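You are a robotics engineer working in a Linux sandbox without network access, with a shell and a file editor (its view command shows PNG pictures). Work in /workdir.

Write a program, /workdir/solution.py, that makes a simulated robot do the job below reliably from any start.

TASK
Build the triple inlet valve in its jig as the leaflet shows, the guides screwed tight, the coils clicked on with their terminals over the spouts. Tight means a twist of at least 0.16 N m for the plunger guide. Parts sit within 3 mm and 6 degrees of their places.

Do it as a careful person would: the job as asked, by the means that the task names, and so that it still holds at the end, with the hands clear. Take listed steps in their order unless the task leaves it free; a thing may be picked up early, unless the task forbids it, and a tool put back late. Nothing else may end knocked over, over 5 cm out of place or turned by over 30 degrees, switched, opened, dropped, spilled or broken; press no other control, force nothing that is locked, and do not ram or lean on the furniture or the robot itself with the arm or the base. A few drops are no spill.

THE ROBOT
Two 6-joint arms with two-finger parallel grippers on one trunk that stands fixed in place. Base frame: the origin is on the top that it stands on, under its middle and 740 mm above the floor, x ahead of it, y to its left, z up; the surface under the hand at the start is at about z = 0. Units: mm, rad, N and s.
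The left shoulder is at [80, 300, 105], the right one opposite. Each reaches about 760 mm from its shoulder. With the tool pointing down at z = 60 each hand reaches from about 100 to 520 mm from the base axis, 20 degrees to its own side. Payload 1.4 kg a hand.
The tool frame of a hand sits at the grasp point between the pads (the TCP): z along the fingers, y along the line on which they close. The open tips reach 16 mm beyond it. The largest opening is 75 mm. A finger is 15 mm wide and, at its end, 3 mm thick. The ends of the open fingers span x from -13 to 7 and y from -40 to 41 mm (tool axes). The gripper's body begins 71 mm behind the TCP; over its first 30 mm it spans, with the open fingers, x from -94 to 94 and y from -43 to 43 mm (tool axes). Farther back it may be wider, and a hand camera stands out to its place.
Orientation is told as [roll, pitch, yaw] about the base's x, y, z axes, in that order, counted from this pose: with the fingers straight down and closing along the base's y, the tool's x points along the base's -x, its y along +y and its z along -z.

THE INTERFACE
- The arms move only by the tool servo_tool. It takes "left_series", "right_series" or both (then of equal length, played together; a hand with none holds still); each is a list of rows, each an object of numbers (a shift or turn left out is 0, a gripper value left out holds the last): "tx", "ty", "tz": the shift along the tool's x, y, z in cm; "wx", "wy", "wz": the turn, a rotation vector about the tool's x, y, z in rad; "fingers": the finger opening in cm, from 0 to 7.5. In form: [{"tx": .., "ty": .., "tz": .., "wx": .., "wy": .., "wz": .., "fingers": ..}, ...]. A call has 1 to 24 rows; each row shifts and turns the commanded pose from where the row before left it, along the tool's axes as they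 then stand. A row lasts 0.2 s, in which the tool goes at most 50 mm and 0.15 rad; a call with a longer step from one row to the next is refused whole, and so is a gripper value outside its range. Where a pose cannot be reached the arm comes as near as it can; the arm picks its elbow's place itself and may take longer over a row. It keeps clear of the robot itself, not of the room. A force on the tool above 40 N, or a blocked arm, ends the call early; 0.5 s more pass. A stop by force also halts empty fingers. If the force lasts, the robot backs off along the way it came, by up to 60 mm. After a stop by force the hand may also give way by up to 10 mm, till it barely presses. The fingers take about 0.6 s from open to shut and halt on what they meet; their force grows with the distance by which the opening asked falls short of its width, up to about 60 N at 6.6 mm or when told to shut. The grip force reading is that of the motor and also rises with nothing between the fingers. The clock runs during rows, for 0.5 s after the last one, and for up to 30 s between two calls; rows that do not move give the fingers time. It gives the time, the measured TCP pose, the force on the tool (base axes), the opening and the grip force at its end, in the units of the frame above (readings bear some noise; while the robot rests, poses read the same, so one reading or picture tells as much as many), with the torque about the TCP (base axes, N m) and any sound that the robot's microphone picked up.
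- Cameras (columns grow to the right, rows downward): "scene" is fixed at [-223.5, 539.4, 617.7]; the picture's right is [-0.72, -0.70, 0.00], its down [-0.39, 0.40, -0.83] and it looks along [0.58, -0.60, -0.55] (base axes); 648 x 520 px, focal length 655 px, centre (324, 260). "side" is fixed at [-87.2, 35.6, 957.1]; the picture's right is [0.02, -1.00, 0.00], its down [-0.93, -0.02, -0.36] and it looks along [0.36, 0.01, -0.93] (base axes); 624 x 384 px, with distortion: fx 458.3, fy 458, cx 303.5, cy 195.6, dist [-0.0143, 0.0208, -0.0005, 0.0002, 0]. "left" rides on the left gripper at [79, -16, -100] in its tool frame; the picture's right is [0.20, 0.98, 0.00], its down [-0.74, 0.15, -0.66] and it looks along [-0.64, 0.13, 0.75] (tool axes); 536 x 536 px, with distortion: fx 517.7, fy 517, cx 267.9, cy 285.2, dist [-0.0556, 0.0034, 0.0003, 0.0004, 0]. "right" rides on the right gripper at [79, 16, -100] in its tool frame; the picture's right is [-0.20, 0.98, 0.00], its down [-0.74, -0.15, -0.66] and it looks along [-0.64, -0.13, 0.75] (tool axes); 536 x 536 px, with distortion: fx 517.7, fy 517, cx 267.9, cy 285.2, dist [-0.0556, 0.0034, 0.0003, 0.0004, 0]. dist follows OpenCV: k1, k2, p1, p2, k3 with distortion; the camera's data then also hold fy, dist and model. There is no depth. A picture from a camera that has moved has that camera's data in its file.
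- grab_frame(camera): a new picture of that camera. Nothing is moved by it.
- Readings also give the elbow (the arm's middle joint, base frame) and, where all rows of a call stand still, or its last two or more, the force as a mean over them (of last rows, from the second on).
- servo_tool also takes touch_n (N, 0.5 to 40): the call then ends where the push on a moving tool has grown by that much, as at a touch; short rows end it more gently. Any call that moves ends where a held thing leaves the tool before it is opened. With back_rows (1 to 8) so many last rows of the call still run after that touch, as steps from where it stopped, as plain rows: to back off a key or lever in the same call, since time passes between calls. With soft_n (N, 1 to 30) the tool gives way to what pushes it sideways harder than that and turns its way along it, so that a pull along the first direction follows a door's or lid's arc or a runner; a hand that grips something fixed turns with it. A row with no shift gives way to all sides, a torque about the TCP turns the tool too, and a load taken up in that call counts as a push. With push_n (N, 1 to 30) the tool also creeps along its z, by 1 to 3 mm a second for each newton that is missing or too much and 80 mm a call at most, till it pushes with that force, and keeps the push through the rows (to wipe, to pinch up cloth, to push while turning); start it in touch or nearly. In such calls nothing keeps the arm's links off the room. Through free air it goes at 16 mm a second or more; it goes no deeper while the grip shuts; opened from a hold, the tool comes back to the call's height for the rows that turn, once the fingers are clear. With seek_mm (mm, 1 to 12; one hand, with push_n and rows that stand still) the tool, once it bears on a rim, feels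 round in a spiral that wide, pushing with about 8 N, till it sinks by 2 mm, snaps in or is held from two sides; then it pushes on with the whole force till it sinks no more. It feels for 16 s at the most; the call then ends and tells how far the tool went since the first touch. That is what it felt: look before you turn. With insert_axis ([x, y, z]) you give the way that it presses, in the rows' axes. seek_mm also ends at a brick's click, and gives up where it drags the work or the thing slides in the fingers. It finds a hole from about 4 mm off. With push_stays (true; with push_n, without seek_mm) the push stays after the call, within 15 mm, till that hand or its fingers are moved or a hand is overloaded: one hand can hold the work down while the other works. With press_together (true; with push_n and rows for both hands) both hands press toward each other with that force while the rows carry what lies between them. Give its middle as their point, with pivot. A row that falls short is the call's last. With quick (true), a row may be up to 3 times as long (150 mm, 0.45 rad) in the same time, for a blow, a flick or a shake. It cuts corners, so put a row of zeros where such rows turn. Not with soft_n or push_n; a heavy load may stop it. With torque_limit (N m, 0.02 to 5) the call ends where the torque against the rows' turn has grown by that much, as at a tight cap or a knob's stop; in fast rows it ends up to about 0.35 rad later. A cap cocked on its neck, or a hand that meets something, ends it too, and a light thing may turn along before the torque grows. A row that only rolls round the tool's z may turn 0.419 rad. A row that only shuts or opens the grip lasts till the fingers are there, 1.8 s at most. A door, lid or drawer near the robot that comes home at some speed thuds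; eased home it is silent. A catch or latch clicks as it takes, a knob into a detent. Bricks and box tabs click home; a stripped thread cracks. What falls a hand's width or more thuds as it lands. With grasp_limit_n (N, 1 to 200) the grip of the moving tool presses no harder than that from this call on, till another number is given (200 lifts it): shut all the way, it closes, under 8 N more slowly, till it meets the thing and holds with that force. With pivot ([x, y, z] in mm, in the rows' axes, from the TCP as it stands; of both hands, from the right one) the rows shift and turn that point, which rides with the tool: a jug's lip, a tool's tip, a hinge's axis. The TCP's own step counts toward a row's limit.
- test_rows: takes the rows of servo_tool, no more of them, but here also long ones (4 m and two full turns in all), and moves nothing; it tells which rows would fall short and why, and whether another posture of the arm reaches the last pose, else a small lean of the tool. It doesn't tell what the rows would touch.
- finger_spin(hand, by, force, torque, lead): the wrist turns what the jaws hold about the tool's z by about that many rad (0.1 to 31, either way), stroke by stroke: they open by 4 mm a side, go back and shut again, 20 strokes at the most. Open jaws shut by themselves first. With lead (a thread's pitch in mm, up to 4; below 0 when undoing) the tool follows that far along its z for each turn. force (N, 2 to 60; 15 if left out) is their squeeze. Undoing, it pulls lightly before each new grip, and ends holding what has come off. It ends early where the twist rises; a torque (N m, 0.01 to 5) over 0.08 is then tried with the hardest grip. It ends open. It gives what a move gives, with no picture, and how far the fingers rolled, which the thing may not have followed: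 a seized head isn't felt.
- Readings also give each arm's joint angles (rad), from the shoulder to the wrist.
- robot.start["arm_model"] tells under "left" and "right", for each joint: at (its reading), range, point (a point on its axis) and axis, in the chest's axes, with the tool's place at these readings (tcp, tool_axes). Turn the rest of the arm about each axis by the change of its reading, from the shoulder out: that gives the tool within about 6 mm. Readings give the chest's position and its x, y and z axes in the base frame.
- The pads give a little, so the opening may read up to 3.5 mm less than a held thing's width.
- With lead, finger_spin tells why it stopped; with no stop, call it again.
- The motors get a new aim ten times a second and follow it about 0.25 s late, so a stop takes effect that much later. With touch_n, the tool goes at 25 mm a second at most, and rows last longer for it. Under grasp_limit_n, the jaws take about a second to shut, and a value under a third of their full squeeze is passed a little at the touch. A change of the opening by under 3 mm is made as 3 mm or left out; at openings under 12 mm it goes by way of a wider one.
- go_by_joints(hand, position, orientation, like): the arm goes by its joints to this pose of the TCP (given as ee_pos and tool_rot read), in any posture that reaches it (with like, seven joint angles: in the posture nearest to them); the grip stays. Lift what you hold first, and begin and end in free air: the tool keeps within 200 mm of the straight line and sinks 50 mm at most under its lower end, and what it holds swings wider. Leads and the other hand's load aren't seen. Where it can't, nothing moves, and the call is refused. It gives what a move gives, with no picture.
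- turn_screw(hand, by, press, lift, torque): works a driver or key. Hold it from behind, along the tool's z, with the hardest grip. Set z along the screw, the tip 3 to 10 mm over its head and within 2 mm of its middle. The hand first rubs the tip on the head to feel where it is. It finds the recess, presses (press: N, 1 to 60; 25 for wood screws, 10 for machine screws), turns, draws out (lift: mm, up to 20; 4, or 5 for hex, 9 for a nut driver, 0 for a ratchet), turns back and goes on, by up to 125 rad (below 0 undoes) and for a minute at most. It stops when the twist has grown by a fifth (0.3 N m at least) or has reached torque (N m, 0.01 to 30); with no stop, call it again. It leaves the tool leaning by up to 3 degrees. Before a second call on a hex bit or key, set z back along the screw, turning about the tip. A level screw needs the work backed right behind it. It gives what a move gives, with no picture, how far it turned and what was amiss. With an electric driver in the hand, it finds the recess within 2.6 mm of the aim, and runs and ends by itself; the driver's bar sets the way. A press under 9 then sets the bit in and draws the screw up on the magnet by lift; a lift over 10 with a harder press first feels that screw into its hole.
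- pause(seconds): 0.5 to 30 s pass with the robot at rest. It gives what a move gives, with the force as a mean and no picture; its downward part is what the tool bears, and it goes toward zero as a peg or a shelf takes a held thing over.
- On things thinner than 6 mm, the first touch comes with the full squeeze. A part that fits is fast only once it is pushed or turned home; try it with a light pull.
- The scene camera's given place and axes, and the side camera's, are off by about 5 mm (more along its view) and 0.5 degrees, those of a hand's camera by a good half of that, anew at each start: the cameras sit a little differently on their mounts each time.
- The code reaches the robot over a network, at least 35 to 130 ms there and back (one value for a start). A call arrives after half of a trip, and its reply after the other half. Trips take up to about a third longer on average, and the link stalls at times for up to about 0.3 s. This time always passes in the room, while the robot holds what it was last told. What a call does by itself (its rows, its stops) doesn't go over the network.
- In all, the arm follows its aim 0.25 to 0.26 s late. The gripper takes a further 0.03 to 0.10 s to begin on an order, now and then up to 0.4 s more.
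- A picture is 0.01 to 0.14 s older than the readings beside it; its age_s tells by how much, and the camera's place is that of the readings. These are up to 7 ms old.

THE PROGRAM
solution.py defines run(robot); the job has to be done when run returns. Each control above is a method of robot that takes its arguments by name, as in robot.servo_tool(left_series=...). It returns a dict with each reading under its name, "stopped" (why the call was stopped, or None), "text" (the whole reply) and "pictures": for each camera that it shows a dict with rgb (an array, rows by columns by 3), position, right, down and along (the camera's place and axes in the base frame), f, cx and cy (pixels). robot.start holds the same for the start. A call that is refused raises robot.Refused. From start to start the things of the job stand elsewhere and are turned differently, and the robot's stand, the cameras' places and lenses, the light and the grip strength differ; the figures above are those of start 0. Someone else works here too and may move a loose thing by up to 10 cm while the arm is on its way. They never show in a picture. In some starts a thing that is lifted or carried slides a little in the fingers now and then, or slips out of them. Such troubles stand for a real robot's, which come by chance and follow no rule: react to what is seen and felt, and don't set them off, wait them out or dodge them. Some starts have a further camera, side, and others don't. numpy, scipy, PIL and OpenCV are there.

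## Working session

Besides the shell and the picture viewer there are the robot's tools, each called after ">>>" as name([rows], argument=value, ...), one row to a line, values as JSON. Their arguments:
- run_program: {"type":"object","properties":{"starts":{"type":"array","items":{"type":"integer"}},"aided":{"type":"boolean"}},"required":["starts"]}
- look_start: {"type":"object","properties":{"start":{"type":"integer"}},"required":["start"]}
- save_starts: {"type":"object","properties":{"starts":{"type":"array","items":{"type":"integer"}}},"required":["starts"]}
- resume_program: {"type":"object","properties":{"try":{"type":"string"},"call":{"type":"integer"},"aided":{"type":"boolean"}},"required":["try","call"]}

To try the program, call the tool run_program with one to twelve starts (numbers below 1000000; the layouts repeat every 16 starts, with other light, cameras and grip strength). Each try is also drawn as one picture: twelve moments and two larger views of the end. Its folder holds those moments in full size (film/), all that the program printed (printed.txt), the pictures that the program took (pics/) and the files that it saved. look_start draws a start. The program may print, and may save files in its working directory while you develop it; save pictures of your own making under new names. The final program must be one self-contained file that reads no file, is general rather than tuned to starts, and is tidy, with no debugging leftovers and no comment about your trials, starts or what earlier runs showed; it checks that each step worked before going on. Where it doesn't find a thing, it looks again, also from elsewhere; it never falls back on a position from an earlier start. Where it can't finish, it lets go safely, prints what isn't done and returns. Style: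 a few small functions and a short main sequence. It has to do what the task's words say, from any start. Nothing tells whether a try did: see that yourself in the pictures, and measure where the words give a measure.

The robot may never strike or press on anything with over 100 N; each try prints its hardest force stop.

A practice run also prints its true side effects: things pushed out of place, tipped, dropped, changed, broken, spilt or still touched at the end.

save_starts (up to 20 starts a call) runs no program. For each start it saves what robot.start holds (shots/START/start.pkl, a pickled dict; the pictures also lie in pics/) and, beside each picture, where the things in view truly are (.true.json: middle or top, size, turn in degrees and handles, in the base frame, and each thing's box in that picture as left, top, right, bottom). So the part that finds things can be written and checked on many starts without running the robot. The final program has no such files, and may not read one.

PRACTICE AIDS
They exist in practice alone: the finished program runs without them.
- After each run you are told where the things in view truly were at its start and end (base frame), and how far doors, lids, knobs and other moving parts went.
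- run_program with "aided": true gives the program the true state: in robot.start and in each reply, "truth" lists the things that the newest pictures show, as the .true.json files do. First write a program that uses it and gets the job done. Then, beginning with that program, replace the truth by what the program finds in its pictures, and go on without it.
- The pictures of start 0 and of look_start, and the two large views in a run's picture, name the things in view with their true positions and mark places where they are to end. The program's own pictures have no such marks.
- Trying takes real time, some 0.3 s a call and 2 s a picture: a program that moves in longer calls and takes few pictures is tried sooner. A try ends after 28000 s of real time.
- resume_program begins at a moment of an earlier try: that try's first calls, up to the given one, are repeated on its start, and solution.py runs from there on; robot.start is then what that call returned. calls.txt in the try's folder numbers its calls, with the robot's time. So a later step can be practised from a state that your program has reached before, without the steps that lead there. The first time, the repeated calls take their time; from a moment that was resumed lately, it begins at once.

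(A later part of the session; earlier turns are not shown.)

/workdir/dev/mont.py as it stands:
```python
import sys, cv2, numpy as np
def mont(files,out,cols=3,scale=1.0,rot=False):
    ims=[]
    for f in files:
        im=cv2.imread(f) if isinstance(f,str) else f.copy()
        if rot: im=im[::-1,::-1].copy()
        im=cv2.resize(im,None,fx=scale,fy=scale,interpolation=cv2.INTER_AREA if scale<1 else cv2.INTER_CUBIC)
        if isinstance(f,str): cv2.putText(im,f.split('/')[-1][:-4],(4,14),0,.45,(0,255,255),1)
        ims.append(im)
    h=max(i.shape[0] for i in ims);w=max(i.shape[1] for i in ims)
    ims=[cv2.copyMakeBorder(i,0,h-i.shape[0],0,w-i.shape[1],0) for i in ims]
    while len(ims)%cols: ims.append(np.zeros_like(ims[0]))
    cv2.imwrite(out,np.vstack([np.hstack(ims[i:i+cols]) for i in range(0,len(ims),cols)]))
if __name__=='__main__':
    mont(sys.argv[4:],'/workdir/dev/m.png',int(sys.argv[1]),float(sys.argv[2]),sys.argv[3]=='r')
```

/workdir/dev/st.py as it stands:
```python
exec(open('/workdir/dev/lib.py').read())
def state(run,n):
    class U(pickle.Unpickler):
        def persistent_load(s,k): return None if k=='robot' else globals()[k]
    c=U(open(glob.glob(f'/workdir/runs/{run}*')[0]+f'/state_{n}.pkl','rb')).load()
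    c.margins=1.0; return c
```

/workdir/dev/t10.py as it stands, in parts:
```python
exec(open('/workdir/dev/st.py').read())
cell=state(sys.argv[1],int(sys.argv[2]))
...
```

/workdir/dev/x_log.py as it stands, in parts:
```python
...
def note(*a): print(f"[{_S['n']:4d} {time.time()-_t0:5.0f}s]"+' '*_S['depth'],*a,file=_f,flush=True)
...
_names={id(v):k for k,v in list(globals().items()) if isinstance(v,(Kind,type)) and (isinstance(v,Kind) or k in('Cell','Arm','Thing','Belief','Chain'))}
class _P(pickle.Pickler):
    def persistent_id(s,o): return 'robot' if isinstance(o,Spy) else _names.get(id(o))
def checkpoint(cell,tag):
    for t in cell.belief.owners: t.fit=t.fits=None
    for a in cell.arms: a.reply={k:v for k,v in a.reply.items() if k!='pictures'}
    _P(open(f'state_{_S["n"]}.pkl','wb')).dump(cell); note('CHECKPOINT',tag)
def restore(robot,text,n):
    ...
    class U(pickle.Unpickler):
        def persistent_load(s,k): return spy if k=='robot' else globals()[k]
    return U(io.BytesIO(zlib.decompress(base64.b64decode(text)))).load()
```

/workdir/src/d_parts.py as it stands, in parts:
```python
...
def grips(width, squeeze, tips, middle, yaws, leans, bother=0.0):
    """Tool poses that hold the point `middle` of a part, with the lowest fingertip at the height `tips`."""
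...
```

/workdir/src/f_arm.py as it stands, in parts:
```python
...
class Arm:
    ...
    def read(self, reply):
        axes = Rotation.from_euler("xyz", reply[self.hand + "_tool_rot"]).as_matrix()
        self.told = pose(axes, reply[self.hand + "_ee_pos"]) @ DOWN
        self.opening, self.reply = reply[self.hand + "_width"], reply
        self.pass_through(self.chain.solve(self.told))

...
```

```bash
cd /workdir && cat src/h_measure.py src/i_survey.py src/j_search.py
```

```text
# ---------------------------------------------------------------- measuring with a hand's camera

FIT_NOISE = spread(0.1, 0.1, 0.1, 0.1, 0.1, 0.1)
ON_TABLE = spread(8, 8, 0.2, 0.2, 0.2, 10)
LEAST_SCORE = {JIG: 0.6, RACK: 0.55, LEAFLET: 0.6, BODY: 0.28, PLUNGER: 0.3}


def hand_view(arm):
    view = View(arm.robot.grab_frame(camera=arm.hand)["pictures"][arm.hand])
    view.screened[int(view.project(apply(inv(arm.mount), (8, 0, -58)))[1]):] = 1
    view.pose = arm.tool @ arm.mount
    return view


def set_mount(cell, arm):
    """Finds where the camera truly sits, from the open fingers in its picture."""
    arm.set_fingers(75)
    view, parts, guess = hand_view(arm), fingers_model(arm.opening), inv(arm.mount)
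    fit, _, score = refine(view, parts, slide(view, parts, guess, 30)[1], guess,
                           adjoint(arm.mount) @ spread(2.5, 2.5, 2.5, 0.4, 0.4, 0.4) @ adjoint(arm.mount).T,
                           widths=(5, 4, 3, 2, 1, 1))
    if score > 0.35:
        arm.mount = inv(fit)
    return score > 0.35


def screens_for(cell, arm, thing, camera):
    """The solids that may hide a thing, in the camera's frame."""
    found = placed(inv(arm.mount), fingers_model(arm.opening - 1) + fingers_model(arm.opening + 3))
    ray = thing.middle - camera[:3, 3]
    for other in cell.things:
        to = other.middle - camera[:3, 3]
        apart = np.arccos(np.clip(unit(ray) @ unit(to), -1, 1))
        if other is not thing and apart < thing.kind.size / norm(ray) + other.kind.size / norm(to):
            if norm(to) - other.kind.size < norm(ray) + thing.kind.size:
                found += placed(inv(camera) @ other.world, other.parts)
    return found


def fit_model(view, thing, guess, cov, screens):
    """The best fit near a guess: score, change of pose and its covariance. None if the thing is out of view."""
    J = view.outline(thing.parts, guess, screens, gap=10.0)[3]
    if len(J) < 8:
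        return None
    doubt = np.sqrt(np.percentile(np.sum(J @ cov * J, 1), 80))
    starts, widths = [guess], (2.5, 1.5, 1, 1)
    if doubt > 3:
        draws = np.random.default_rng(0).multivariate_normal(np.zeros(6), cov, 10 * (doubt > 8), check_valid="ignore")
        slid = [slide(view, thing.parts, guess @ step(draw), 3 * doubt + 4, screens) for draw in (np.zeros(6), *draws, *-draws)]
        starts = [start for _, start in sorted(slid, key=lambda found: -found[0])[:3]]
        widths = (5, 4, 3, 2, 1.5, 1, 1) if doubt > 12 else (3, 2, 1.5, 1, 1)
    fits = []
    for start in starts:
        fit, after, score = refine(view, thing.parts, start, guess, cov, screens, widths)
        change = as_step(inv(guess) @ fit)
        fits.append((score * (change @ np.linalg.solve(cov, change) < 30), change, after))
    return max(fits, key=first)


def measure(cell, arm, view, thing, least=0.0):
    """Fits a thing where it is expected in the picture, and learns from it.

    Tells whether it is there, or None if the picture cannot tell."""
    camera, belief = arm.tool @ arm.mount, cell.belief
    guess, screens = inv(camera) @ thing.world, screens_for(cell, arm, thing, camera)
    H = np.zeros((6, len(belief.cov)))
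    H[:, thing.slot] = np.eye(6)
    if not thing.holder:
        H[:, arm.slot] = -adjoint(inv(thing.pose) @ arm.tool) @ arm.sensitivity()
    score = 0.0
    for stir, size_error in ((1, 0.3), (8, 0.12))[:1 + thing.slack.any()]:
        depth = np.r_[inv(guess)[:3, 3] * size_error * (3 if thing.squashed else 1) / thing.kind.size, 0, 0, 0]
        cov = H @ belief.cov @ H.T + thing.slack * stir ** 2 + FIT_NOISE + np.outer(depth, depth)
        found = fit_model(view, thing, guess, cov, screens)
        if found is None:
            return None
        if found[0] >= 1.15 * score:
            (score, change, after), before, slack = found, cov, thing.slack * stir ** 2
        if score > 0.62:
            break
    thing.fit = guess @ step(change), score, change, slack.max() > 2 * thing.slack.max(), 0, screens
    if score < max(least, LEAST_SCORE.get(thing.kind, 0.4)):
        return False
    belief.cov[np.ix_(thing.slot, thing.slot)] += slack
    blur = np.linalg.inv(np.linalg.inv(after) - np.linalg.inv(before) + 1e-6 * np.eye(6)) + np.diag((0.04 * change) ** 2)
    belief.learn(H, before, np.linalg.inv(np.linalg.inv(blur) + np.linalg.inv(before)), change)
    return True


def look(cell, arm, *things):
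    """Takes a picture and measures the things in it; tells for each whether it was seen."""
    view = hand_view(arm)
    return [measure(cell, arm, view, thing) for thing in things]


def viewpoints(cell, arm, point, ranges):
    """Tool poses that have a point in the free part of the picture, and their costs."""
    sights = arm.mount[:3, 3] + np.outer(ranges, arm.mount[:3, :3] @ unit(np.array([0, -0.2, 1])))
    leans = (turns(Y, np.radians([-30, -15, 0, 15, 30, 45]))[:, None] @ turns(X, np.radians([-25, 0, 25]))).reshape(-1, 4, 4)
    axes = (turns(Z, np.radians(np.arange(0, 360, 24)))[:, None] @ DOWN @ leans).reshape(-1, 4, 4)
    tools = np.concatenate([shift(*point) @ axes @ shift(*-sight) for sight in sights])
    steep = -(tools @ arm.mount)[:, 2, 2]
    return tools, np.where(steep > 0.5, pose_costs(cell, arm, tools, arm.opening, margin=28) + 4 * (1 - steep), np.inf)


def go_and_see(cell, point, ranges=(215, 270)):
    """Brings either hand's camera to bear on a point, each time a little otherwise; returns the arm."""
    tools, costs = zip(*(viewpoints(cell, arm, point, ranges) for arm in cell.arms))
    costs = [cost + 0.5 * norm(arm.solve(some) - arm.q) + 3 * (norm(arm.solve(some) - arm.q) < 0.5)
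             + cell.dice.uniform(0, 2, len(cost)) for arm, some, cost in zip(cell.arms, tools, costs)]
    if np.isinf(np.min(costs)):
        raise Unreachable("a place on the table cannot be seen")
    side, which = best(np.array(costs))
    travel(cell, cell.arms[side], cell.arms[side].solve(tools[side][which]))
    return cell.arms[side]


def calibrate(cell, arm, jig):
    """Learns the arm's errors by looking at the jig from postures as unlike as may be."""
    tools, costs = viewpoints(cell, arm, jig.middle, (190, 240))
    postures, seen = arm.solve(tools), 0
    novelty = np.full(len(tools), 3.0)
    for _ in range(10):
        posture = postures[np.argmin(0.15 * costs - novelty)]
        travel(cell, arm, posture)
        seen += bool(look(cell, arm, jig, *cell.all(RACK))[0])
        novelty = np.minimum(novelty, norm((postures - posture) * (1.5, 1.5, 1.5, 1, 1.3, 0.6)) * 2)
        if seen == 5:
            return
    raise Trouble("the jig is not seen by the " + arm.hand + " hand")


# ---------------------------------------------------------------- finding things by colour

TABLE = np.stack(np.meshgrid(np.arange(-75, 690, 3.0), np.arange(-690, 690, 3.0), [12.0], indexing="ij"), -1)[:, :, 0]
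RIM = turns(Z, np.arange(8) * np.pi / 4)[:, :3, 0]
BLOBS = {BODY: ("pale", 22, 0.33), DIAPHRAGM: ("blue", 6, 0.2), COIL: ("red", 9, 0.08), GUIDE: ("dark", 10, 0.38),
         PLUNGER: ("other", 5, 0.3)}


def colours(view):
    """Masks of a picture by colour, judged against the green of the table."""
    logs = np.log(cv2.GaussianBlur(view.rgb, (0, 0), 0.8) + 8)
    tint = logs[..., 1:2] - logs[..., ::2]
    greenish = (tint > (0.15, 0.03)).all(-1)
    tint -= np.median(tint[greenish], 0) if greenish.mean() > 0.02 else (0.28, 0.15)
    table = norm(tint) < 0.14
    light = logs.mean(-1) - np.median(logs[table] if table.any() else logs)
    red, blue = -tint[..., 0], -tint[..., 1]
    plain = ~table & (red < 0.55) & (abs(blue) < 0.35)
    return dict(table=table, other=~table, pale=plain & (light > -0.05), dark=plain & (light < -0.3),
                blue=(blue > 0.35) & (red < 0.1), red=(red > 0.7) & (blue > -0.5), yellow=(blue < -0.5) & (red < 0.7))


def covered(view, groups):
    """The mask of what lies behind the convex hulls of these groups of spheres."""
    mask = np.zeros_like(view.screened)
    for spheres in groups:
        spheres = moved(inv(view.pose), spheres)
        ahead, behind = spheres[spheres[:, 2] > 20], spheres[spheres[:, 2] <= 20, None]
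        cuts = ahead + (behind - ahead) * (ahead[:, 2:3] - 20) / (ahead - behind)[..., 2:3]
        spheres = np.vstack([ahead, cuts.reshape(-1, 4)])[:, None]
        if len(spheres):
            pixels = view.project((spheres[..., :3] + spheres[..., 3:] * RIM).reshape(-1, 3))
            cv2.fillConvexPoly(mask, cv2.convexHull(np.int32(pixels)), 1)
    return mask


def hull(T, corners, pad):
    return np.c_[apply(T, corners), np.full(len(corners), pad)]


def robot_hulls(cell, viewer=None):
    """Groups of spheres that take in the robot; of the viewing arm's hand only the fingers."""
    groups, fingers = [POLE[:3], POLE[3:]], []
    for arm in cell.arms:
        foot = hull(shift(*arm.chain.base[:2]), list(itertools.product((-36, 36), (-100, 100), (0,))), 0)
        groups += [foot, *link_spheres(arm.frames(arm.q))[:2 if arm is viewer else 5]]
        if arm is viewer:
            fingers = [hull(arm.tool @ at, solid.corners, 1.5) for solid, at in fingers_model(arm.opening)]
        else:
            groups.append(moved(arm.tool, hand_spheres(arm, arm.opening)))
    return [spheres + (0, 0, 0, 14) for spheres in groups] + fingers


def fixed_views(cell):
    """New pictures from the fixed cameras, with the robot screened off."""
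    views = [View(cell.robot.grab_frame(camera=name)["pictures"][name])
             for name in ("scene", "side") if name in cell.robot.start["pictures"]]
    for view in views:
        view.screened = covered(view, robot_hulls(cell))
    return views


def sample(view, mask, points):
    """A mask's values where these points of the room lie in the picture."""
    pixels = view.project(apply(inv(view.pose), points.reshape(-1, points.shape[-2], 3)))
    return cv2.remap(np.float32(mask), np.float32(pixels), None, cv2.INTER_LINEAR).reshape(points.shape[:-1])


def locate(views, marks, xs, ys):
    """The pose on the table at which marks (colour, weight, points) suit the pictures best, and how well."""
    places = np.array([shift(x, y) for x in np.arange(*xs, 8) for y in np.arange(*ys, 8)])
    places = places[:, None] @ turns(Z, np.radians(np.arange(-18, 19, 3)))
    score = np.zeros(places.shape[:2])
    for camera in zip(*views):
        masks = [{name: mask & (view.screened == 0) for name, mask in colours(view).items()} for view in camera]
        for colour, weight, points in marks:
            mask = np.any([found[colour] for found in masks], 0)
            score += weight / len(views[0]) * np.array([
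                sample(camera[0], mask, apply(some, points)).mean(-1) for some in places.swapaxes(0, 1)]).T
    near = places[score > score.max() - 0.03].mean(0)
    return level(near), score.max()


def edge_marks(kind, margin):
    """Marks just inside the edges of a thing's first block, and just outside, where the table shows."""
    corners = kind.parts[0][0].corners
    points = np.vstack([edge[0] for edge in kind.parts[0][0].edges(None, kind.size / 4)])
    away = margin * (points - corners.mean(0)) / np.ptp(corners, axis=0) * (2, 2, 0)
    return [("table", -2, points - away), ("table", 1, points + away)]


def blobs(cell, view, kinds, pad):
    """Kinds and places of the colour blobs that stand on the table and are none of the known things."""
    free = (view.screened | covered(view, [hull(t.world, t.kind.corners, pad * (1 + (t.kind is LEAFLET)))
                                           for t in cell.things])) == 0
    masks, found = colours(view), []

    def share(mask, sigma):
        return cv2.GaussianBlur(sample(view, mask & free, TABLE), (0, 0), sigma / 3)

    on_table = share(masks["table"], 45) > 0.5 * share(free, 45)
    on_table[[0, -1]] = False
    for kind in kinds:
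        colour, sigma, least = BLOBS[kind]
        mass = share(masks[colour], sigma)
        peaks = (mass == cv2.dilate(mass, np.ones((sigma + 7,) * 2))) & (mass > least) & on_table
        found += [(kind, place * (1, 1, 0)) for place in TABLE[peaks]]
    return found
# ---------------------------------------------------------------- taking stock

ROUGHLY = spread(12, 12, 0.2, 0.1, 0.1, 2.5)
FIXTURES = ((JIG, edge_marks(JIG, 8) + [("yellow", 0.3, beads((-42, -40, 8), (-42, 40, 8), 20)[:, :3])], (120, 420), 0.4),
            (RACK, edge_marks(RACK, 8) + [("dark", 0.5, beads((-50, 0, 8), (50, 0, 8), 20)[:, :3])], (120, 420), 0.4),
            (LEAFLET, edge_marks(LEAFLET, 8), (400, 730), 0.1))


def survey(cell):
    """Finds the jig, the rack and the leaflet, and sets both arms against the jig."""
    views, mounted = [fixed_views(cell)], [set_mount(cell, arm) for arm in cell.arms]
    for swing in (0, 105, 50, -25, 80, 25):
        for side, arm in enumerate(cell.arms):
            if not arm.follow([folded(arm, swing * DEG)], 42):
                raise Trouble("the arm was stopped on its way")
            mounted[side] = mounted[side] or set_mount(cell, arm)
        views.append(fixed_views(cell))
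        found = [locate(views, marks, xs, (-420, 420)) for _, marks, xs, _ in FIXTURES] if len(views) > 3 else []
        if found and all(score > least for (_, score), (*_, least) in zip(found, FIXTURES)):
            break
    else:
        raise Trouble("the jig, the rack or the leaflet is not in sight")
    jig, rack, _ = (cell.add(kind, at, ROUGHLY) for (kind, *_), (at, _) in zip(FIXTURES, found))
    for arm in cell.arms:
        calibrate(cell, arm, jig)
    cell.belief.pin(jig)
    cell.lost = [(kind, jig.middle * (1, 1, 0)) for kind in (BODY, *3 * (DIAPHRAGM, PLUNGER, GUIDE, COIL))]
    cell.hints = [blob for some in views for view in some for blob in blobs(cell, view, (BODY, DIAPHRAGM, GUIDE, COIL), 14)]


def identify(cell, arm, view, kind, place):
    """Tries the ways in which a part may lie near a place, and keeps the best if it fits the picture."""
    thing, camera = cell.add(kind, shift(*place), ON_TABLE), arm.tool @ arm.mount
    screens = screens_for(cell, arm, thing, camera)
    reach = (12 + kind.size / 4) * view.K[0, 0] / norm(place - camera[:3, 3])

    def tried(rest, at, cov=spread(15, 15, 1.5, 0.7, 0.7, 10)):
        guess = inv(camera) @ at
        fit, _, score = refine(view, rest.parts, slide(view, rest.parts, guess, reach, screens)[1], guess,
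                               cov, screens, (4, 3, 2, 1, 1))
        return score, rest, camera @ fit

    tries = [(rest, shift(*place) @ turn(Z * yaw) @ shift(*-rest.middle[:2]))
             for rest in kind.rests for yaw in np.arange(0, 360, 360 if rest.is_round else 7.5) * DEG]
    tries.sort(key=lambda one: -slide(view, one[0].parts, inv(camera) @ one[1], reach, screens)[0])
    fits = [tried(*one) for one in tries[:6]]
    _, rest, at = max(fits, key=first)
    fits += [] if rest.is_round else [tried(rest, level(at) @ turn(Z * np.pi))]
    score, thing.kind, at = max(fits, key=first)
    rivals = [other for other, rest, there in fits if rest is not thing.kind
              or not rest.is_round and abs(yaw_of(inv(at) @ there)) > 0.5]
    thing.fits = fits
    leaning = max((tried(thing.kind, level(at) @ shift(z=2) @ turn(Y * tilt * DEG), spread(15, 15, 3, 4, 8, 10))
                   for tilt in (-10, 0, 10)), key=first)
    if leaning[0] > score + 0.08:
        thing.put(leaning[2], spread(4, 4, 2, 3, 3, 3))
    else:
        thing.put(level(at), spread(4, 4, 0.2, 0.2, 0.2, 3))
    return keep_if_seen(cell, arm, view, thing, max(max(rivals, default=0) + 0.05, 0.5 if kind is PLUNGER else 0.42))


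def keep_if_seen(cell, arm, view, thing, least):
    """Strikes a newly added part off the list of lost ones if the picture bears it out."""
    if measure(cell, arm, view, thing, least):
        del cell.lost[[kind for kind, _ in cell.lost].index(thing.kind.upright)]
        return True
    cell.things.remove(thing)
    return False


def is_wanted(cell, kind, place):
    """Whether a part of this kind is lost, and the place not that of a known one."""
    return kind in dict(cell.lost) and all(thing.distance(place + 9 * Z)[0] > 14 * (thing.kind.upright is kind)
                                           for thing in cell.things if thing.kind.grips)


def rack_holes(cell):
    return [rack.pose @ shift(x, 0, 5) for rack in cell.all(RACK) for x in (-40, 0, 40)]


def search_at(cell, point):
    """Looks at a point and takes stock of the lost parts round it; returns a test for what was well in sight."""
    arm = go_and_see(cell, point + 12 * Z)
    view = hand_view(arm)
    view.screened |= covered(view, robot_hulls(cell, arm))
    for thing in cell.all(JIG, RACK, LEAFLET):
        measure(cell, arm, view, thing)
    view.pose = arm.tool @ arm.mount

    def in_sight(place, size=25):
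        rim = apply(inv(view.pose), place + 12 * Z + 0.8 * size * RIM)
        return norm(place - point) < 30 or (view.shows(view.project(rim)).all() and norm(rim).max() < 370)

    for hole in rack_holes(cell):
        if is_wanted(cell, PLUNGER, hole[:3, 3]) and in_sight(hole[:3, 3], PLUNGER.size):
            keep_if_seen(cell, arm, view, cell.add(PLUNGER, hole, spread(1, 1, 0.2, 1.5, 1.5, 1)), 0.43)
    cell.hints = [(kind, place) for kind, place in cell.hints if not in_sight(place, kind.size)]
    for kind in BLOBS:
        sought = kind in dict(cell.lost) and (kind is not PLUNGER or len(dict(cell.lost)) == 1)
        for _, place in blobs(cell, view, [kind], 4) if sought else ():
            if is_wanted(cell, kind, place) and sum(norm(place - failed) < 25 for failed in cell.failures) < 3:
                if in_sight(place, kind.size) and not identify(cell, arm, view, kind, place):
                    cell.failures.append(place)
                cell.hints.append((kind, place))
    return in_sight


def comb_table(cell):
    """Looks for the lost parts: where colour blobs hint at them, and then all over the table."""
    unseen = [place * (1, 1, 0) for place in TABLE[25::22, 10::22].reshape(-1, 3)]
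    cell.hints += 9 * [(PLUNGER, hole[:3, 3]) for hole in rack_holes(cell)]
    cell.hints += cell.lost
    cell.failures, cell.floor = [], UNKNOWN_HEIGHT
    while cell.lost and unseen:
        hints = [place for kind, place in cell.hints if is_wanted(cell, kind, place)]
        if hints:
            point = max(hints, key=lambda place: np.sum(norm(hints - place) < 30))
        else:
            point = min(unseen, key=lambda place: norm(place - cell.lost[0][1]))
        try:
            in_sight = search_at(cell, point)
        except Unreachable:
            cell.hints = [hint for hint in cell.hints if norm(hint[1] - point) > 30]
            unseen = [place for place in unseen if norm(place - point) > 30]
        else:
            unseen = [place for place in unseen if not in_sight(place)]


def find_parts(cell):
    for _ in range(2):
        if cell.lost:
            comb_table(cell)
    if cell.lost:
        raise Missing("a " + cell.lost[0][0].name + " is nowhere to be seen")
    cell.floor, cell.hints = 0.0, []
```

```bash
cd /workdir && cat src/k_handle.py src/l_task.py src/m_main.py
```

```text
# ---------------------------------------------------------------- picking and placing

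def opening_for(cell, grip):
    return grip.width + 6 + 9 * cell.margins


def rise_for(kind):
    """How far the hand has to rise from a grip for its fingers to clear the thing."""
    return kind.height - apply(kind.grips[0].holds[0], 16 * Z)[2] + 20


def grip_costs(cell, thing, places, rise=0.0, without=(), kind=None):
    """Costs [place, arm, hold, spin] of holding the thing at these places."""
    kind = kind or thing.kind
    spun, rise = np.array(places)[:, None, None] @ kind.spins, max(rise, rise_for(kind))
    return np.stack([np.concatenate([
        pose_costs(cell, arm, spun @ grip.holds[:, None], opening_for(cell, grip), rise, [thing, *without]) + grip.bother
        for grip in kind.grips], 1) for arm in cell.arms], 1)


def seat_costs(cell, thing, places, rise, without=(), kind=None):
    """Like grip_costs, where only the usual grip will do."""
    costs = grip_costs(cell, thing, places, rise, without, kind)
    costs[:, :, len((kind or thing.kind).grips[0].holds):] = np.inf
    return costs


def neighbours(cell, thing):
    """The large things next to a thing, which help to measure it."""
    return [t for t in cell.all(JIG, RACK, BODY) if t is not thing and norm(t.middle - thing.middle) < t.kind.size + 10]


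def reach_for(cell, arm, thing, grip, hold):
    """Brings the open fingers down round a thing, to `hold` in the thing's frame."""
    kind, arm.grip = thing.kind, grip
    arm.set_fingers(opening_for(cell, grip))
    travel(cell, arm, arm.solve(shift(z=rise_for(kind)) @ thing.pose @ hold))
    for height in (rise_for(kind) - 14, 0):
        if not look(cell, arm, *neighbours(cell, thing), thing)[-1]:
            cell.lose(thing)
            raise Trouble("the " + kind.name + " is not where it was")
        if not height and cell.margins < 1:
            arm.settle(shift(z=rise_for(kind) - 14) @ thing.pose @ hold, 0.8, 2)
        arm.glide(shift(z=height) @ thing.pose @ hold)


def is_gripping(arm):
    return arm.grip.width / 2 - 1.5 < arm.opening < arm.grip.width + 3


def close_on(cell, arm, thing, hold, within=0.9):
    look(cell, arm, *neighbours(cell, thing), thing)
    arm.settle(thing.pose @ hold, within, within)
    arm.set_fingers(0, arm.grip.squeeze)
    if not is_gripping(arm):
        raise Trouble("the fingers did not close on the " + thing.kind.name)


def pick(cell, arm, thing, grip, hold):
    reach_for(cell, arm, thing, grip, hold)
    close_on(cell, arm, thing, hold)
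    arm.load, thing.holder, thing.source = thing, arm, thing.pose
    held = step(as_step(inv(arm.tool) @ thing.pose @ hold) * (1, 0, 1, 0, 1, 0)) @ inv(hold)
    thing.put(held, adjoint(inv(held)) @ spread(0.8, 0.3, 0.8, 1, 1.5, 2) @ adjoint(inv(held)).T)
    arm.glide(shift(z=rise_for(thing.kind)) @ arm.tool, 9)
    check_hold(cell, arm)


def check_hold(cell, arm, *others):
    """Measures the held thing, and the others, in one picture."""
    if look(cell, arm, arm.load, *others)[0] is False or not is_gripping(arm):
        raise Trouble("the " + arm.load.kind.name + " is no longer as it was gripped")


def let_go(arm, at, cov, rise, kind=None):
    thing = arm.load
    arm.set_fingers(arm.grip.width + 9)
    arm.load, thing.holder, thing.kind = None, None, kind or thing.kind
    thing.put(at, cov)
    arm.glide(shift(z=rise) @ arm.tool, 9)


def free_spots(cell, thing, count):
    """Some places on the table that lie well within reach and away from everything else."""
    spots = np.c_[cell.dice.uniform((110, -430), (430, 430), (600, 2)), np.full(600, 5.0)]
    reaches = np.array([norm(spots[:, :2] - arm.chain.base[:2]) for arm in cell.arms]).min(0)
    room = np.min([t.distance(spots) for t in cell.things if t is not thing] + [norm(spots) - 110], 0) - thing.kind.size
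    good = np.argsort((50 - room).clip(0) + (abs(reaches - 300) - 90).clip(0), kind="stable")[:count]
    return [shift(*spot[:2]) for spot in spots[good[room[good] > 15]]]


def around(spots, count):
    return [spot @ turn(Z * yaw) for spot in spots for yaw in np.arange(count) * 2 * np.pi / count]


def fetch(cell, thing, places, there):
    """Picks a thing up for one of the places, whose grip costs are `there`; returns arm, place and spin.

    Where no grip suits both ends, the thing is first moved to a spot from which one does."""
    kind = thing.kind
    for _ in range(4):
        here = grip_costs(cell, thing, [thing.pose])
        goals, ends, costs = places, there, here.min(-1) + there.min(-1)
        if costs.min() > there.min() + here.min() + 7 or np.isinf(costs.min()):
            spots = around(free_spots(cell, thing, 12), 1 if kind.is_round else 8)
            via = grip_costs(cell, thing, spots)
            onward = (via.min(-1) + there.min((0, -1))).min((1, 2), keepdims=True)
            relay = here.min(-1) + via.min(-1) + onward.clip(max=200) + 5
            if relay.min() < costs.min():
                goals, ends, costs = spots, via, relay
        if np.isinf(costs.min()):
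            raise Unreachable("the " + kind.name + " cannot be gripped where it is")
        place, side, which = best(costs)
        arm, start, (grip, hold) = cell.arms[side], kind.spins[here[0, side, which].argmin()], kind.holds[which]
        spin = kind.spins[ends[place, side, which].argmin()] @ inv(start)
        pick(cell, arm, thing, grip, start @ hold)
        if goals is places:
            return arm, place, spin
        set_down(cell, arm, goals[place] @ spin)
    raise Trouble("the " + kind.name + " cannot be brought to its place")


def set_down(cell, arm, place, kind=None, rests=None):
    """Puts the held thing on the table; it may come to rest otherwise than it is let go."""
    thing, rise = arm.load, rise_for(kind or arm.load.kind)
    travel(cell, arm, arm.solve(shift(z=rise) @ place @ inv(thing.pose)))
    look(cell, arm, thing, *cell.all(JIG))
    arm.glide(shift(z=8) @ place @ inv(thing.pose))
    arm.glide(shift(z=-0.5) @ place @ inv(thing.pose), 4, free=False)
    let_go(arm, place if rests is None else rests, spread(4, 4, 0.2, 0.2, 0.2, 4), rise, kind)


# ---------------------------------------------------------------- the steps of the job

def stand_up(cell, guide, seat):
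    """Takes a lying guide by its nut with a leaning hand and sets it down so that it drops upright."""
    spots = free_spots(cell, guide, 12)
    onward = (grip_costs(cell, guide, spots, kind=GUIDE).min(-1)
              + grip_costs(cell, guide, [seat], 55, cell.all(BODY), GUIDE).min(-1))
    stands, tilts = around(spots, 8), np.radians([14, 24])
    places = [stand @ shift(z=18.55 * np.sin(tilt) + 1) @ turn(Y * tilt) @ inv(LYING) for stand in stands for tilt in tilts]
    extra = np.add.outer(np.repeat(onward.min((1, 2)), 8), 8 * tilts).reshape(-1, 1, 1, 1)
    arm, place, _ = fetch(cell, guide, places, seat_costs(cell, guide, places, 55) + extra)
    set_down(cell, arm, places[place], GUIDE, stands[place // len(tilts)])


SEATED = spread(0.8, 0.8, 0.15, 0.2, 0.2, 0.5)


def offset_from(thing, seat):
    """How far a thing is beside its seat, and above it."""
    x, y, z = apply(inv(seat), thing.world[:3, 3])
    return np.hypot(x, y), z


def insert(cell, arm, seat, entry, supports, aim=0.4):
    """Lines the held thing up over its seat and lowers it from the height `entry`, where it meets the rim.

    `seat` is a function, for the seat moves with every new picture of its supports."""
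    thing = arm.load

    def above(height):
        return shift(z=height) @ seat() @ inv(thing.pose)

    travel(cell, arm, arm.solve(above(entry + 14)))
    for _ in range(4):
        check_hold(cell, arm, *supports)
        arm.glide(above(entry + 4))
        for _ in range(4):
            check_hold(cell, arm, *supports)
            beside, height = offset_from(thing, seat())
            if beside < 1.25 * aim and abs(height - entry - 2.5) < 1.5:
                break
            arm.settle(above(entry + 2.5), aim, point=thing.pose[:3, 3])
        for height in (*np.arange(entry - 3, 0, -8), 0, -2.5, -5):
            arm.glide(above(height), 4, free=False)
            if not 1 < offset_from(thing, seat())[1] < height + 6.5:
                break
        check_hold(cell, arm, *supports)
        beside, height = offset_from(thing, seat())
        if beside < 2 and height < 2.5:
            return
        arm.glide(shift(z=entry + 8 - height) @ arm.tool, 6)
    raise Trouble("the " + thing.kind.name + " does not go into its place")


THREAD_START, THREAD_END, THREAD_PITCH = 32.2, 26.0, 2.0
COLLAR = GUIDE.grips[0]
UPRIGHT = COLLAR.holds[0]
TIGHT = 0.4  # N m as read: the 0.16 that is asked for, the wrist's friction and a reserve


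def stroke_spins(cell, arm, guide):
    """The longest clockwise run of spins through which the upright hand can turn a guide."""
    tools = guide.pose @ GUIDE.spins @ UPRIGHT
    order = np.argsort(arm.solve(tools)[:, 5])
    able = pose_costs(cell, arm, tools[order], COLLAR.width + 9, without=[guide], margin=1.5) < 9
    return max((list(run) for ok, run in itertools.groupby(order, dict(zip(order, able)).get) if ok), key=len, default=[])


def swing(arm, guide, angles, lead=0.0, **options):
    """Turns the upright hand about a guide's axis; with a lead it follows the thread and bears on it."""
    sink = np.array([shift(z=lead * ((angle - angles[0]) / (2 * np.pi) - 0.6)) for angle in angles])
    return arm.follow(arm.solve(guide.pose @ sink @ turns(Z, angles) @ UPRIGHT), free=not lead, **options)


def spin_of(arm, guide, angles):
    """The angle by which the hand stands turned about a guide, within a run of angles."""
    middle = np.mean(angles)
    return middle + yaw_of(turn(Z * -middle) @ inv(guide.pose) @ arm.tool @ inv(UPRIGHT))


def tighten(arm, guide, angles):
    """Turns on in small steps with the hardest grip; tells whether the twist was reached."""
    for angle in np.arange(spin_of(arm, guide, angles), angles[-1], -2.5 * DEG)[1:24]:
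        swing(arm, guide, np.array([angle]), THREAD_PITCH, grasp_limit_n=200)
        if arm.reply[arm.hand + "_torque"][2] > TIGHT:
            return True
    return False


def screw_on(cell, guide, body):
    """Runs a guide down its thread, stroke by stroke, and tightens it."""
    runs = [stroke_spins(cell, arm, guide) for arm in cell.arms]
    side = int(len(runs[1]) > len(runs[0]))
    arm, spins = cell.arms[side], runs[side]
    costs = grip_costs(cell, guide, [guide.pose])[0, side][:, spins]
    if len(spins) < 4 or np.isinf(costs.min()):
        raise Unreachable("no room to turn the plunger guide")
    hold, start = best(costs + 0.05 * np.arange(len(spins)))
    angles = np.unwrap(np.array(spins) * 15 * DEG)
    reach_for(cell, arm, guide, COLLAR, turn(Z * angles[start]) @ COLLAR.holds[hold])
    for _ in range(10 + 120 // len(spins)):
        arm.set_fingers(COLLAR.width + 9)
        swing(arm, guide, np.linspace(spin_of(arm, guide, angles), angles[0], 16), pace=42)
        close_on(cell, arm, guide, turn(Z * angles[0]) @ UPRIGHT, 1.1)
        height = offset_from(guide, body.pose)[1]
        near_end = height + THREAD_PITCH * (angles[-1] - angles[0]) / (2 * np.pi) < THREAD_END + 1
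        whole = swing(arm, guide, angles, THREAD_PITCH, pace=20 if near_end else 42, torque_limit=0.15)
        sunk = min(THREAD_PITCH * (angles[0] - spin_of(arm, guide, angles)) / (2 * np.pi), height - THREAD_END)
        guide.put(guide.pose @ shift(z=-sunk), spread(0.7, 0.7, 0.4, 0.2, 0.2, 0.5))
        if not whole and height - sunk < THREAD_END + 1.5 and tighten(arm, guide, angles):
            arm.set_fingers(COLLAR.width + 9)
            arm.glide(shift(z=rise_for(GUIDE)) @ guide.pose @ turn(Z * spin_of(arm, guide, angles)) @ COLLAR.holds[hold], 9)
            return arm
    raise Trouble("the plunger guide does not become tight")




STIFFNESS = np.array([80, 80, 80, 20, 10, 10.0])  # N m / rad


def click(arm, coil):
    """Presses the held coil straight down, harder step by step, till it is heard to snap on."""
    for force in range(4, 37, 4):
        if not arm.snapped:
            points, axes = arm.chain.joints(arm.q)
            torques = np.cross(axes, coil.world[:3, 3] - points) @ Z * -force / 1000
            arm.send([arm.q + arm.led(0) + torques / STIFFNESS] * 3)
    if not arm.snapped:
        raise Trouble("the coil does not click on")


def take(cell, kind, seat):
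    """The loose part of a kind that is easiest to grip, standing upright."""
    loose = [thing for thing in cell.things if thing.kind.upright is kind and not thing.done]
    thing = min(loose, key=lambda t: grip_costs(cell, t, [t.pose]).min() + cell.dice.uniform(0, 2))
    if thing.kind is not kind:
        stand_up(cell, thing, seat)
    return thing


def confirm(cell, arm, thing, seat, supports):
    """Checks that a thing that was let go sits in its seat, from elsewhere if need be."""
    for tries_left in (2, 1, 0):
        if look(cell, arm, *supports, thing)[-1]:
            twist = 0 if thing.kind.is_round else yaw_of(inv(seat()) @ thing.pose)
            if offset_from(thing, seat())[0] < 2 and abs(twist) < 4 * DEG:
                thing.done = True
                return
        elif not tries_left:
            cell.lose(thing)
        if tries_left:
            arm = go_and_see(cell, thing.middle, (170, 210))
    raise Trouble("the " + thing.kind.name + " does not sit in its place")


def fit(cell, kind, seat, entry, supports):
    """Takes a loose part, puts it into its seat and checks it there."""
    thing = take(cell, kind, seat())
    arm, _, spin = fetch(cell, thing, [seat()], seat_costs(cell, thing, [seat()], entry + 14, supports))
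    arm.snapped = False
    insert(cell, arm, lambda: seat() @ spin, entry, supports)
    if kind is COIL:
        click(arm, thing)
    let_go(arm, seat() @ spin, SEATED, rise_for(kind))
    confirm(cell, arm, thing, seat, supports)


def stack(cell, y):
    """The jig, the body and what has been fitted to the body's cup at y."""
    body = cell.all(BODY)[0]
    return [*cell.all(JIG), body, *(t for t in cell.all(DIAPHRAGM, PLUNGER, GUIDE)
                                    if t.done and offset_from(t, body.pose @ shift(0, y))[0] < 10)]


def fit_body(cell):
    jig = cell.all(JIG)[0]
    fit(cell, BODY, lambda: jig.pose @ shift(z=8), 12, [jig])


def fit_diaphragm(cell, y):
    below = stack(cell, y)
    fit(cell, DIAPHRAGM, lambda: below[1].pose @ shift(0, y, 26), 8, below)


def fit_plunger(cell, y):
    below = stack(cell, y)
    fit(cell, PLUNGER, lambda: pose(below[1].pose[:3, :3], apply(below[2].pose, 10 * Z)), 9.2, below)


def fit_guide(cell, y):
    below = stack(cell, y)
    fit(cell, GUIDE, lambda: below[1].pose @ shift(0, y, THREAD_START), 35, below)
    for enclosed in below[2:]:
        cell.things.remove(enclosed)


def screw_guide(cell, y):
    jig, body, guide = stack(cell, y)
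    arm = screw_on(cell, guide, body)
    guide.put(body.pose @ shift(0, y, THREAD_END) @ turn(Z * yaw_of(inv(body.pose) @ guide.pose)), SEATED)
    confirm(cell, arm, guide, lambda: body.pose @ shift(0, y, THREAD_END), [jig, body])


def fit_coil(cell, y):
    below = stack(cell, y)
    fit(cell, COIL, lambda: pose(below[1].pose[:3, :3], apply(below[2].pose, 24.6 * Z)), 26, below)


CUPS = {"right": -PITCH, "middle": 0.0, "left": PITCH}
STEPS = [("put the valve body in the jig", fit_body, ())] + [
    (words.format(cup), action, (y,))
    for stage in ([("put in the {} diaphragm", fit_diaphragm)], [("put in the {} plunger", fit_plunger)],
                  [("set on the {} guide", fit_guide), ("screw the {} guide tight", screw_guide)],
                  [("click on the {} coil", fit_coil)])
    for cup, y in CUPS.items() for words, action in stage]


def put_away(cell, arm):
    """Puts the held thing back where it came from, or on a free spot."""
    thing = arm.load
    spots = list(thing.source @ thing.kind.spins)
    spots += [] if thing.kind is PLUNGER else around(free_spots(cell, thing, 8), 12)
    rise(arm, 40)
    costs = pose_costs(cell, arm, spots @ inv(thing.pose), arm.grip.width + 9, 50, [thing], -3)
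    spot = spots[np.argmin(costs)]
    if thing.kind is PLUNGER:
        insert(cell, arm, lambda: spot, 11, cell.all(RACK))
        let_go(arm, spot, spread(1, 1, 0.2, 1.5, 1.5, 1), rise_for(PLUNGER))
    else:
        set_down(cell, arm, spot)


def free_hands(cell):
    """Puts down what the hands hold, or notes it as lost, and lifts them clear."""
    for arm in cell.arms:
        for _ in range(3):
            if arm.load and is_gripping(arm):
                with contextlib.suppress(Trouble):
                    put_away(cell, arm)
        if arm.load:
            cell.lose(arm.load)
            arm.load = None
        if arm.tool[2, 3] < 115:
            if arm.grip and arm.opening < arm.grip.width + 5:
                arm.set_fingers(arm.grip.width + 9)
            rise(arm, 50)
        if arm.opening < 70:
            arm.set_fingers(75)


def rise(arm, height):
    """Lifts the hand straight up, as far as the arm allows."""
    path = arm.solve(np.array([shift(z=z) @ arm.tool for z in np.arange(5, height + 1, 5)]))
    path = list(itertools.takewhile(lambda q: arm.chain.leeway(q) > 0, path))
    if path:
        arm.follow(path, 8)


def persist(cell, action, arguments):
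    """Does a step; after a mishap it frees the hands, finds the parts again and starts the step otherwise."""
    cell.margins = 1.0
    for arm in cell.arms:
        arm.shunned = []
    for tries_left in range(7, -1, -1):
        try:
            find_parts(cell)
            return action(cell, *arguments)
        except Trouble as trouble:
            cell.margins *= 0.6 if isinstance(trouble, Unreachable) else 1
            for arm in cell.arms:
                if norm(arm.q - parked(arm)) > 0.2:
                    arm.shunned.append(arm.q)
            free_hands(cell)
            if isinstance(trouble, Missing) or not tries_left:
                raise


def run(robot):
    cell, steps = Cell(robot), list(STEPS)
    try:
        survey(cell)
        while steps:
            persist(cell, *steps[0][1:])
            steps.pop(0)
    except (Trouble, robot.Refused) as trouble:
        print(f"Stopped, as {trouble}. Not done:", "; ".join(words for words, *_ in steps))
    for arm in cell.arms:
        with contextlib.suppress(Trouble):
            travel(cell, arm, parked(arm))
```

```bash
cd /workdir && python3 - <<'E'
s=open('dev/x_log.py').read()
s=s.replace("class _P(pickle.Pickler):","_names.update({id(g):f'{k}.grips[{i}]' for k,v in list(globals().items()) if isinstance(v,Kind) for i,g in enumerate(v.grips)})\nclass _P(pickle.Pickler):")
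s=s.replace("""    _P(open(f'state_{_S["n"]}.pkl','wb')).dump(cell); note('CHECKPOINT',tag)""","""    try: _P(open(f'state_{_S["n"]}.pkl','wb')).dump(cell); note('CHECKPOINT',tag)
    except Exception as e: note('no checkpoint',e)""")
s=s.replace("spy if k=='robot' else globals()[k]","spy if k=='robot' else eval(k,globals())")
open('dev/x_log.py','w').write(s)
s=open('dev/st.py').read()
s=s.replace("else globals()[k]","else eval(k,globals())")
open('dev/st.py','w').write(s)
E
cat dev/lib.py; ls runs/029_start72 runs/029_start72/pics | head -40; cat runs/029_start72/log.txt | head -30; cat dev/sv6.py
```

```text
import pickle,glob,sys,json,time
for _f in sorted(glob.glob('/workdir/src/[a-z]_*.py')): exec(compile(open(_f).read(),_f,'exec'))
sys.path.insert(0,'/workdir/dev')
from mont import mont
np.set_printoptions(suppress=True,precision=2,linewidth=170)
def draw(view,parts,T,screens=(),zoom=2,crop=True,size=530,label=''):
    P,px,n,J=view.outline(parts,T,screens,gap=3)
    im=np.uint8(255*(view.rgb[:,:,::-1]/255).clip(0,1)**.7)
    if crop and len(px):
        lo,hi=px.min(0)-15,px.max(0)+15; c=(lo+hi)/2; w=max(hi-lo)
    else: c=np.array(im.shape[1::-1])/2; w=max(im.shape)
    s=size/w; M=np.array([[-s,0,size/2+s*c[0]],[0,-s,size/2+s*c[1]]])
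    im=cv2.warpAffine(im,M,(size,size),flags=cv2.INTER_CUBIC)
    for p in px@M[:,:2].T+M[:,2]: cv2.circle(im,tuple(np.int32(p*16)),14,(255,0,255),-1,cv2.LINE_AA,4)
    cv2.putText(im,label,(4,16),0,.55,(0,255,255),1)
    return im
def tool(r,h): return pose(Rotation.from_euler('xyz',r[h+'_tool_rot']).as_matrix(),r[h+'_ee_pos'])@DOWN
def bundle(build,params,items,free,rounds=(3,2,1.5,1,1,1,1),sig=2.0):
    """items: dict(view,T,prior,cov,screens)"""
    p0=dict(params)
    for width in rounds:
        parts=build(params); alts=[build({**params,k:params[k]+1e-4}) for k in free]
        n=len(free); H=np.eye(n)/sig**2; g=np.array([(p0[k]-params[k]) for k in free])/sig**2; keep=[]; sc=[]
        for it in items:
            v,T=it['view'],it['T']; eye=inv(T)[:3,3]; gap=4*np.linalg.norm(eye)/v.K[0,0]
            P,W,sh=visible_edges(parts,eye,gap,placed(inv(T),it.get('screens',())))
            sh=sh[v.shows(v.project(apply(T,P[sh])))]
            px,nr,J=v.linearise(P[sh],W[sh],T)
            S=[]
            for a in alts:
                Q=np.vstack([apply(at,E[0]) for s,at in a for E in s.edges(apply(inv(at),eye),gap)])
                d=np.sum((Q[sh]-P[sh])*J[:,:3],1)/1e-4 if Q.shape==P.shape else np.zeros(len(sh))
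                S.append(np.where(abs(d)<50,d,0))
            S=np.array(S).T
            o,s=v.edge_peaks(px,nr,int(3*width+2)); t,w=match(o,s,np.zeros(len(px)),width)
            it['score']=np.mean((s*np.exp(-.5*o**2)).max(1)); sc.append(it['score'])
            w=w/(2*width)**2; known=np.linalg.inv(it['cov']); off=as_step(inv(it['prior'])@T)
            A=(J.T*w)@J+known; B=(J.T*w)@S; a=(J.T*w)@t-known@off; Ai=np.linalg.inv(A)
            H+=(S.T*w)@S-B.T@Ai@B; g+=(S.T*w)@t-B.T@Ai@a; keep.append((Ai,B,a))
        d=np.linalg.solve(H,g)
        for k,x in zip(free,d): params[k]+=x
        for it,(Ai,B,a) in zip(items,keep): it['T']=it['T']@step(Ai@(a-B@d))
    sd=np.sqrt(np.diag(np.linalg.inv(H)))
    print('score',np.mean(sc).round(3),' '.join(f'{k}={params[k]:.2f}({s:.2f})' for k,s in zip(free,sd)))
    return params
def finger_mask(view):
    g=view.rgb; m=(g.max(2)<115)&(g[...,1]-g[...,0]<14)
    return m
def loadpic(run,n):
    e=pickle.load(open(glob.glob(f'/workdir/runs/{run}*')[0]+f'/o/{n:04d}.pkl','rb')); e['pic']['rgb']=cv2.imdecode(e['pic']['rgb'],1); e['view']=View(e['pic']); e['view'].screened[465:]=1; return e
runs/029_start72:
calls.txt
film
film.png
log.txt
o
pics
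printed.txt
solution.py

runs/029_start72/pics:
000_left.json
000_left.png
000_right.json
000_right.png
000_scene.json
000_scene.png
000_side.json
000_side.png
001_scene.json
001_scene.png
002_side.json
002_side.png
004_left.json
004_left.png
006_right.json
006_right.png
010_scene.json
010_scene.png
011_side.json
011_side.png
015_scene.json
015_scene.png
016_side.json
016_side.png
020_scene.json
020_scene.png
021_side.json
021_side.png
025_scene.json
[   0     1s] survey
[   3     3s]    fingers 75 -> 75.1 0.2 crept [ 0. -0. -0.]
[   5     5s]    fingers 75 -> 75.1 0.0 crept [0.1 0.  0. ]
[  30    74s]  !! TROUBLE in survey : the jig, the rack or the leaflet is not in sight
[  32    78s] END
exec(open('/workdir/dev/sv4.py').read().rsplit('if __name__',1)[0])
for s in range(16,32):
  o=[]
  for side in (0,1):
    cell,V,T,L=setup(s,side=side)
    F=[locate(V,m,xs,(-420,420)) for _,m,xs,_ in FIXTURES]
    o.append(f"{(F[1][0]-F[0][0])[:2,3].round()} {np.degrees(yaw_of(F[1][0])):.0f} {np.array([f[1] for f in F])}")
  print(s,*o)
```

```bash
cd /workdir && grep -n -A45 'STEP fit_body' runs/029_start52/log.txt | grep -v 'see \|glide' | cut -c1-170 | head -60; grep -c . runs/029_start52/log.txt
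```

```text
26:[  47   110s] STEP fit_body ()
27-[  47   110s] CHECKPOINT fit_body
28-[  47   110s] find_parts
29-[  47   110s]  comb_table
30-[  47   110s]   search_at
34-[  49   114s]   search_at
41-[  51   122s]   search_at
46-[  53   130s]    identify plunger guide [ 483. -357.    0.] True 1.5s ['0.69@1:172', '0.29@1:0', '0.28@1:2', '0.28@1:1']
47-[  53   130s]   search_at
52-[  55   141s]    identify coil [ 396. -417.    0.] True 5.6s ['0.69@0:-20', '0.54@0:160', '0.29@0:160', '0.22@0:-120']
53-[  55   141s]   search_at
58-[  57   146s]    identify coil [ 288. -477.    0.] True 1.4s ['0.74@0:103', '0.73@0:104', '0.73@0:103', '0.54@0:-77', '0.34@0:-167']
59-[  57   146s]   search_at
64-[  59   152s]    identify diaphragm [ 414. -210.    0.] True 0.6s ['0.68@0:-0']
65-[  59   152s]   search_at
70-[  61   157s]    identify coil [ 234. -120.    0.] False 2.0s ['0.33@0:15', '0.32@0:-66', '0.31@0:-167', '0.29@0:-76', '0.29@0:-178', '0.29@0:-172', '0.27@0:-90']
163
```

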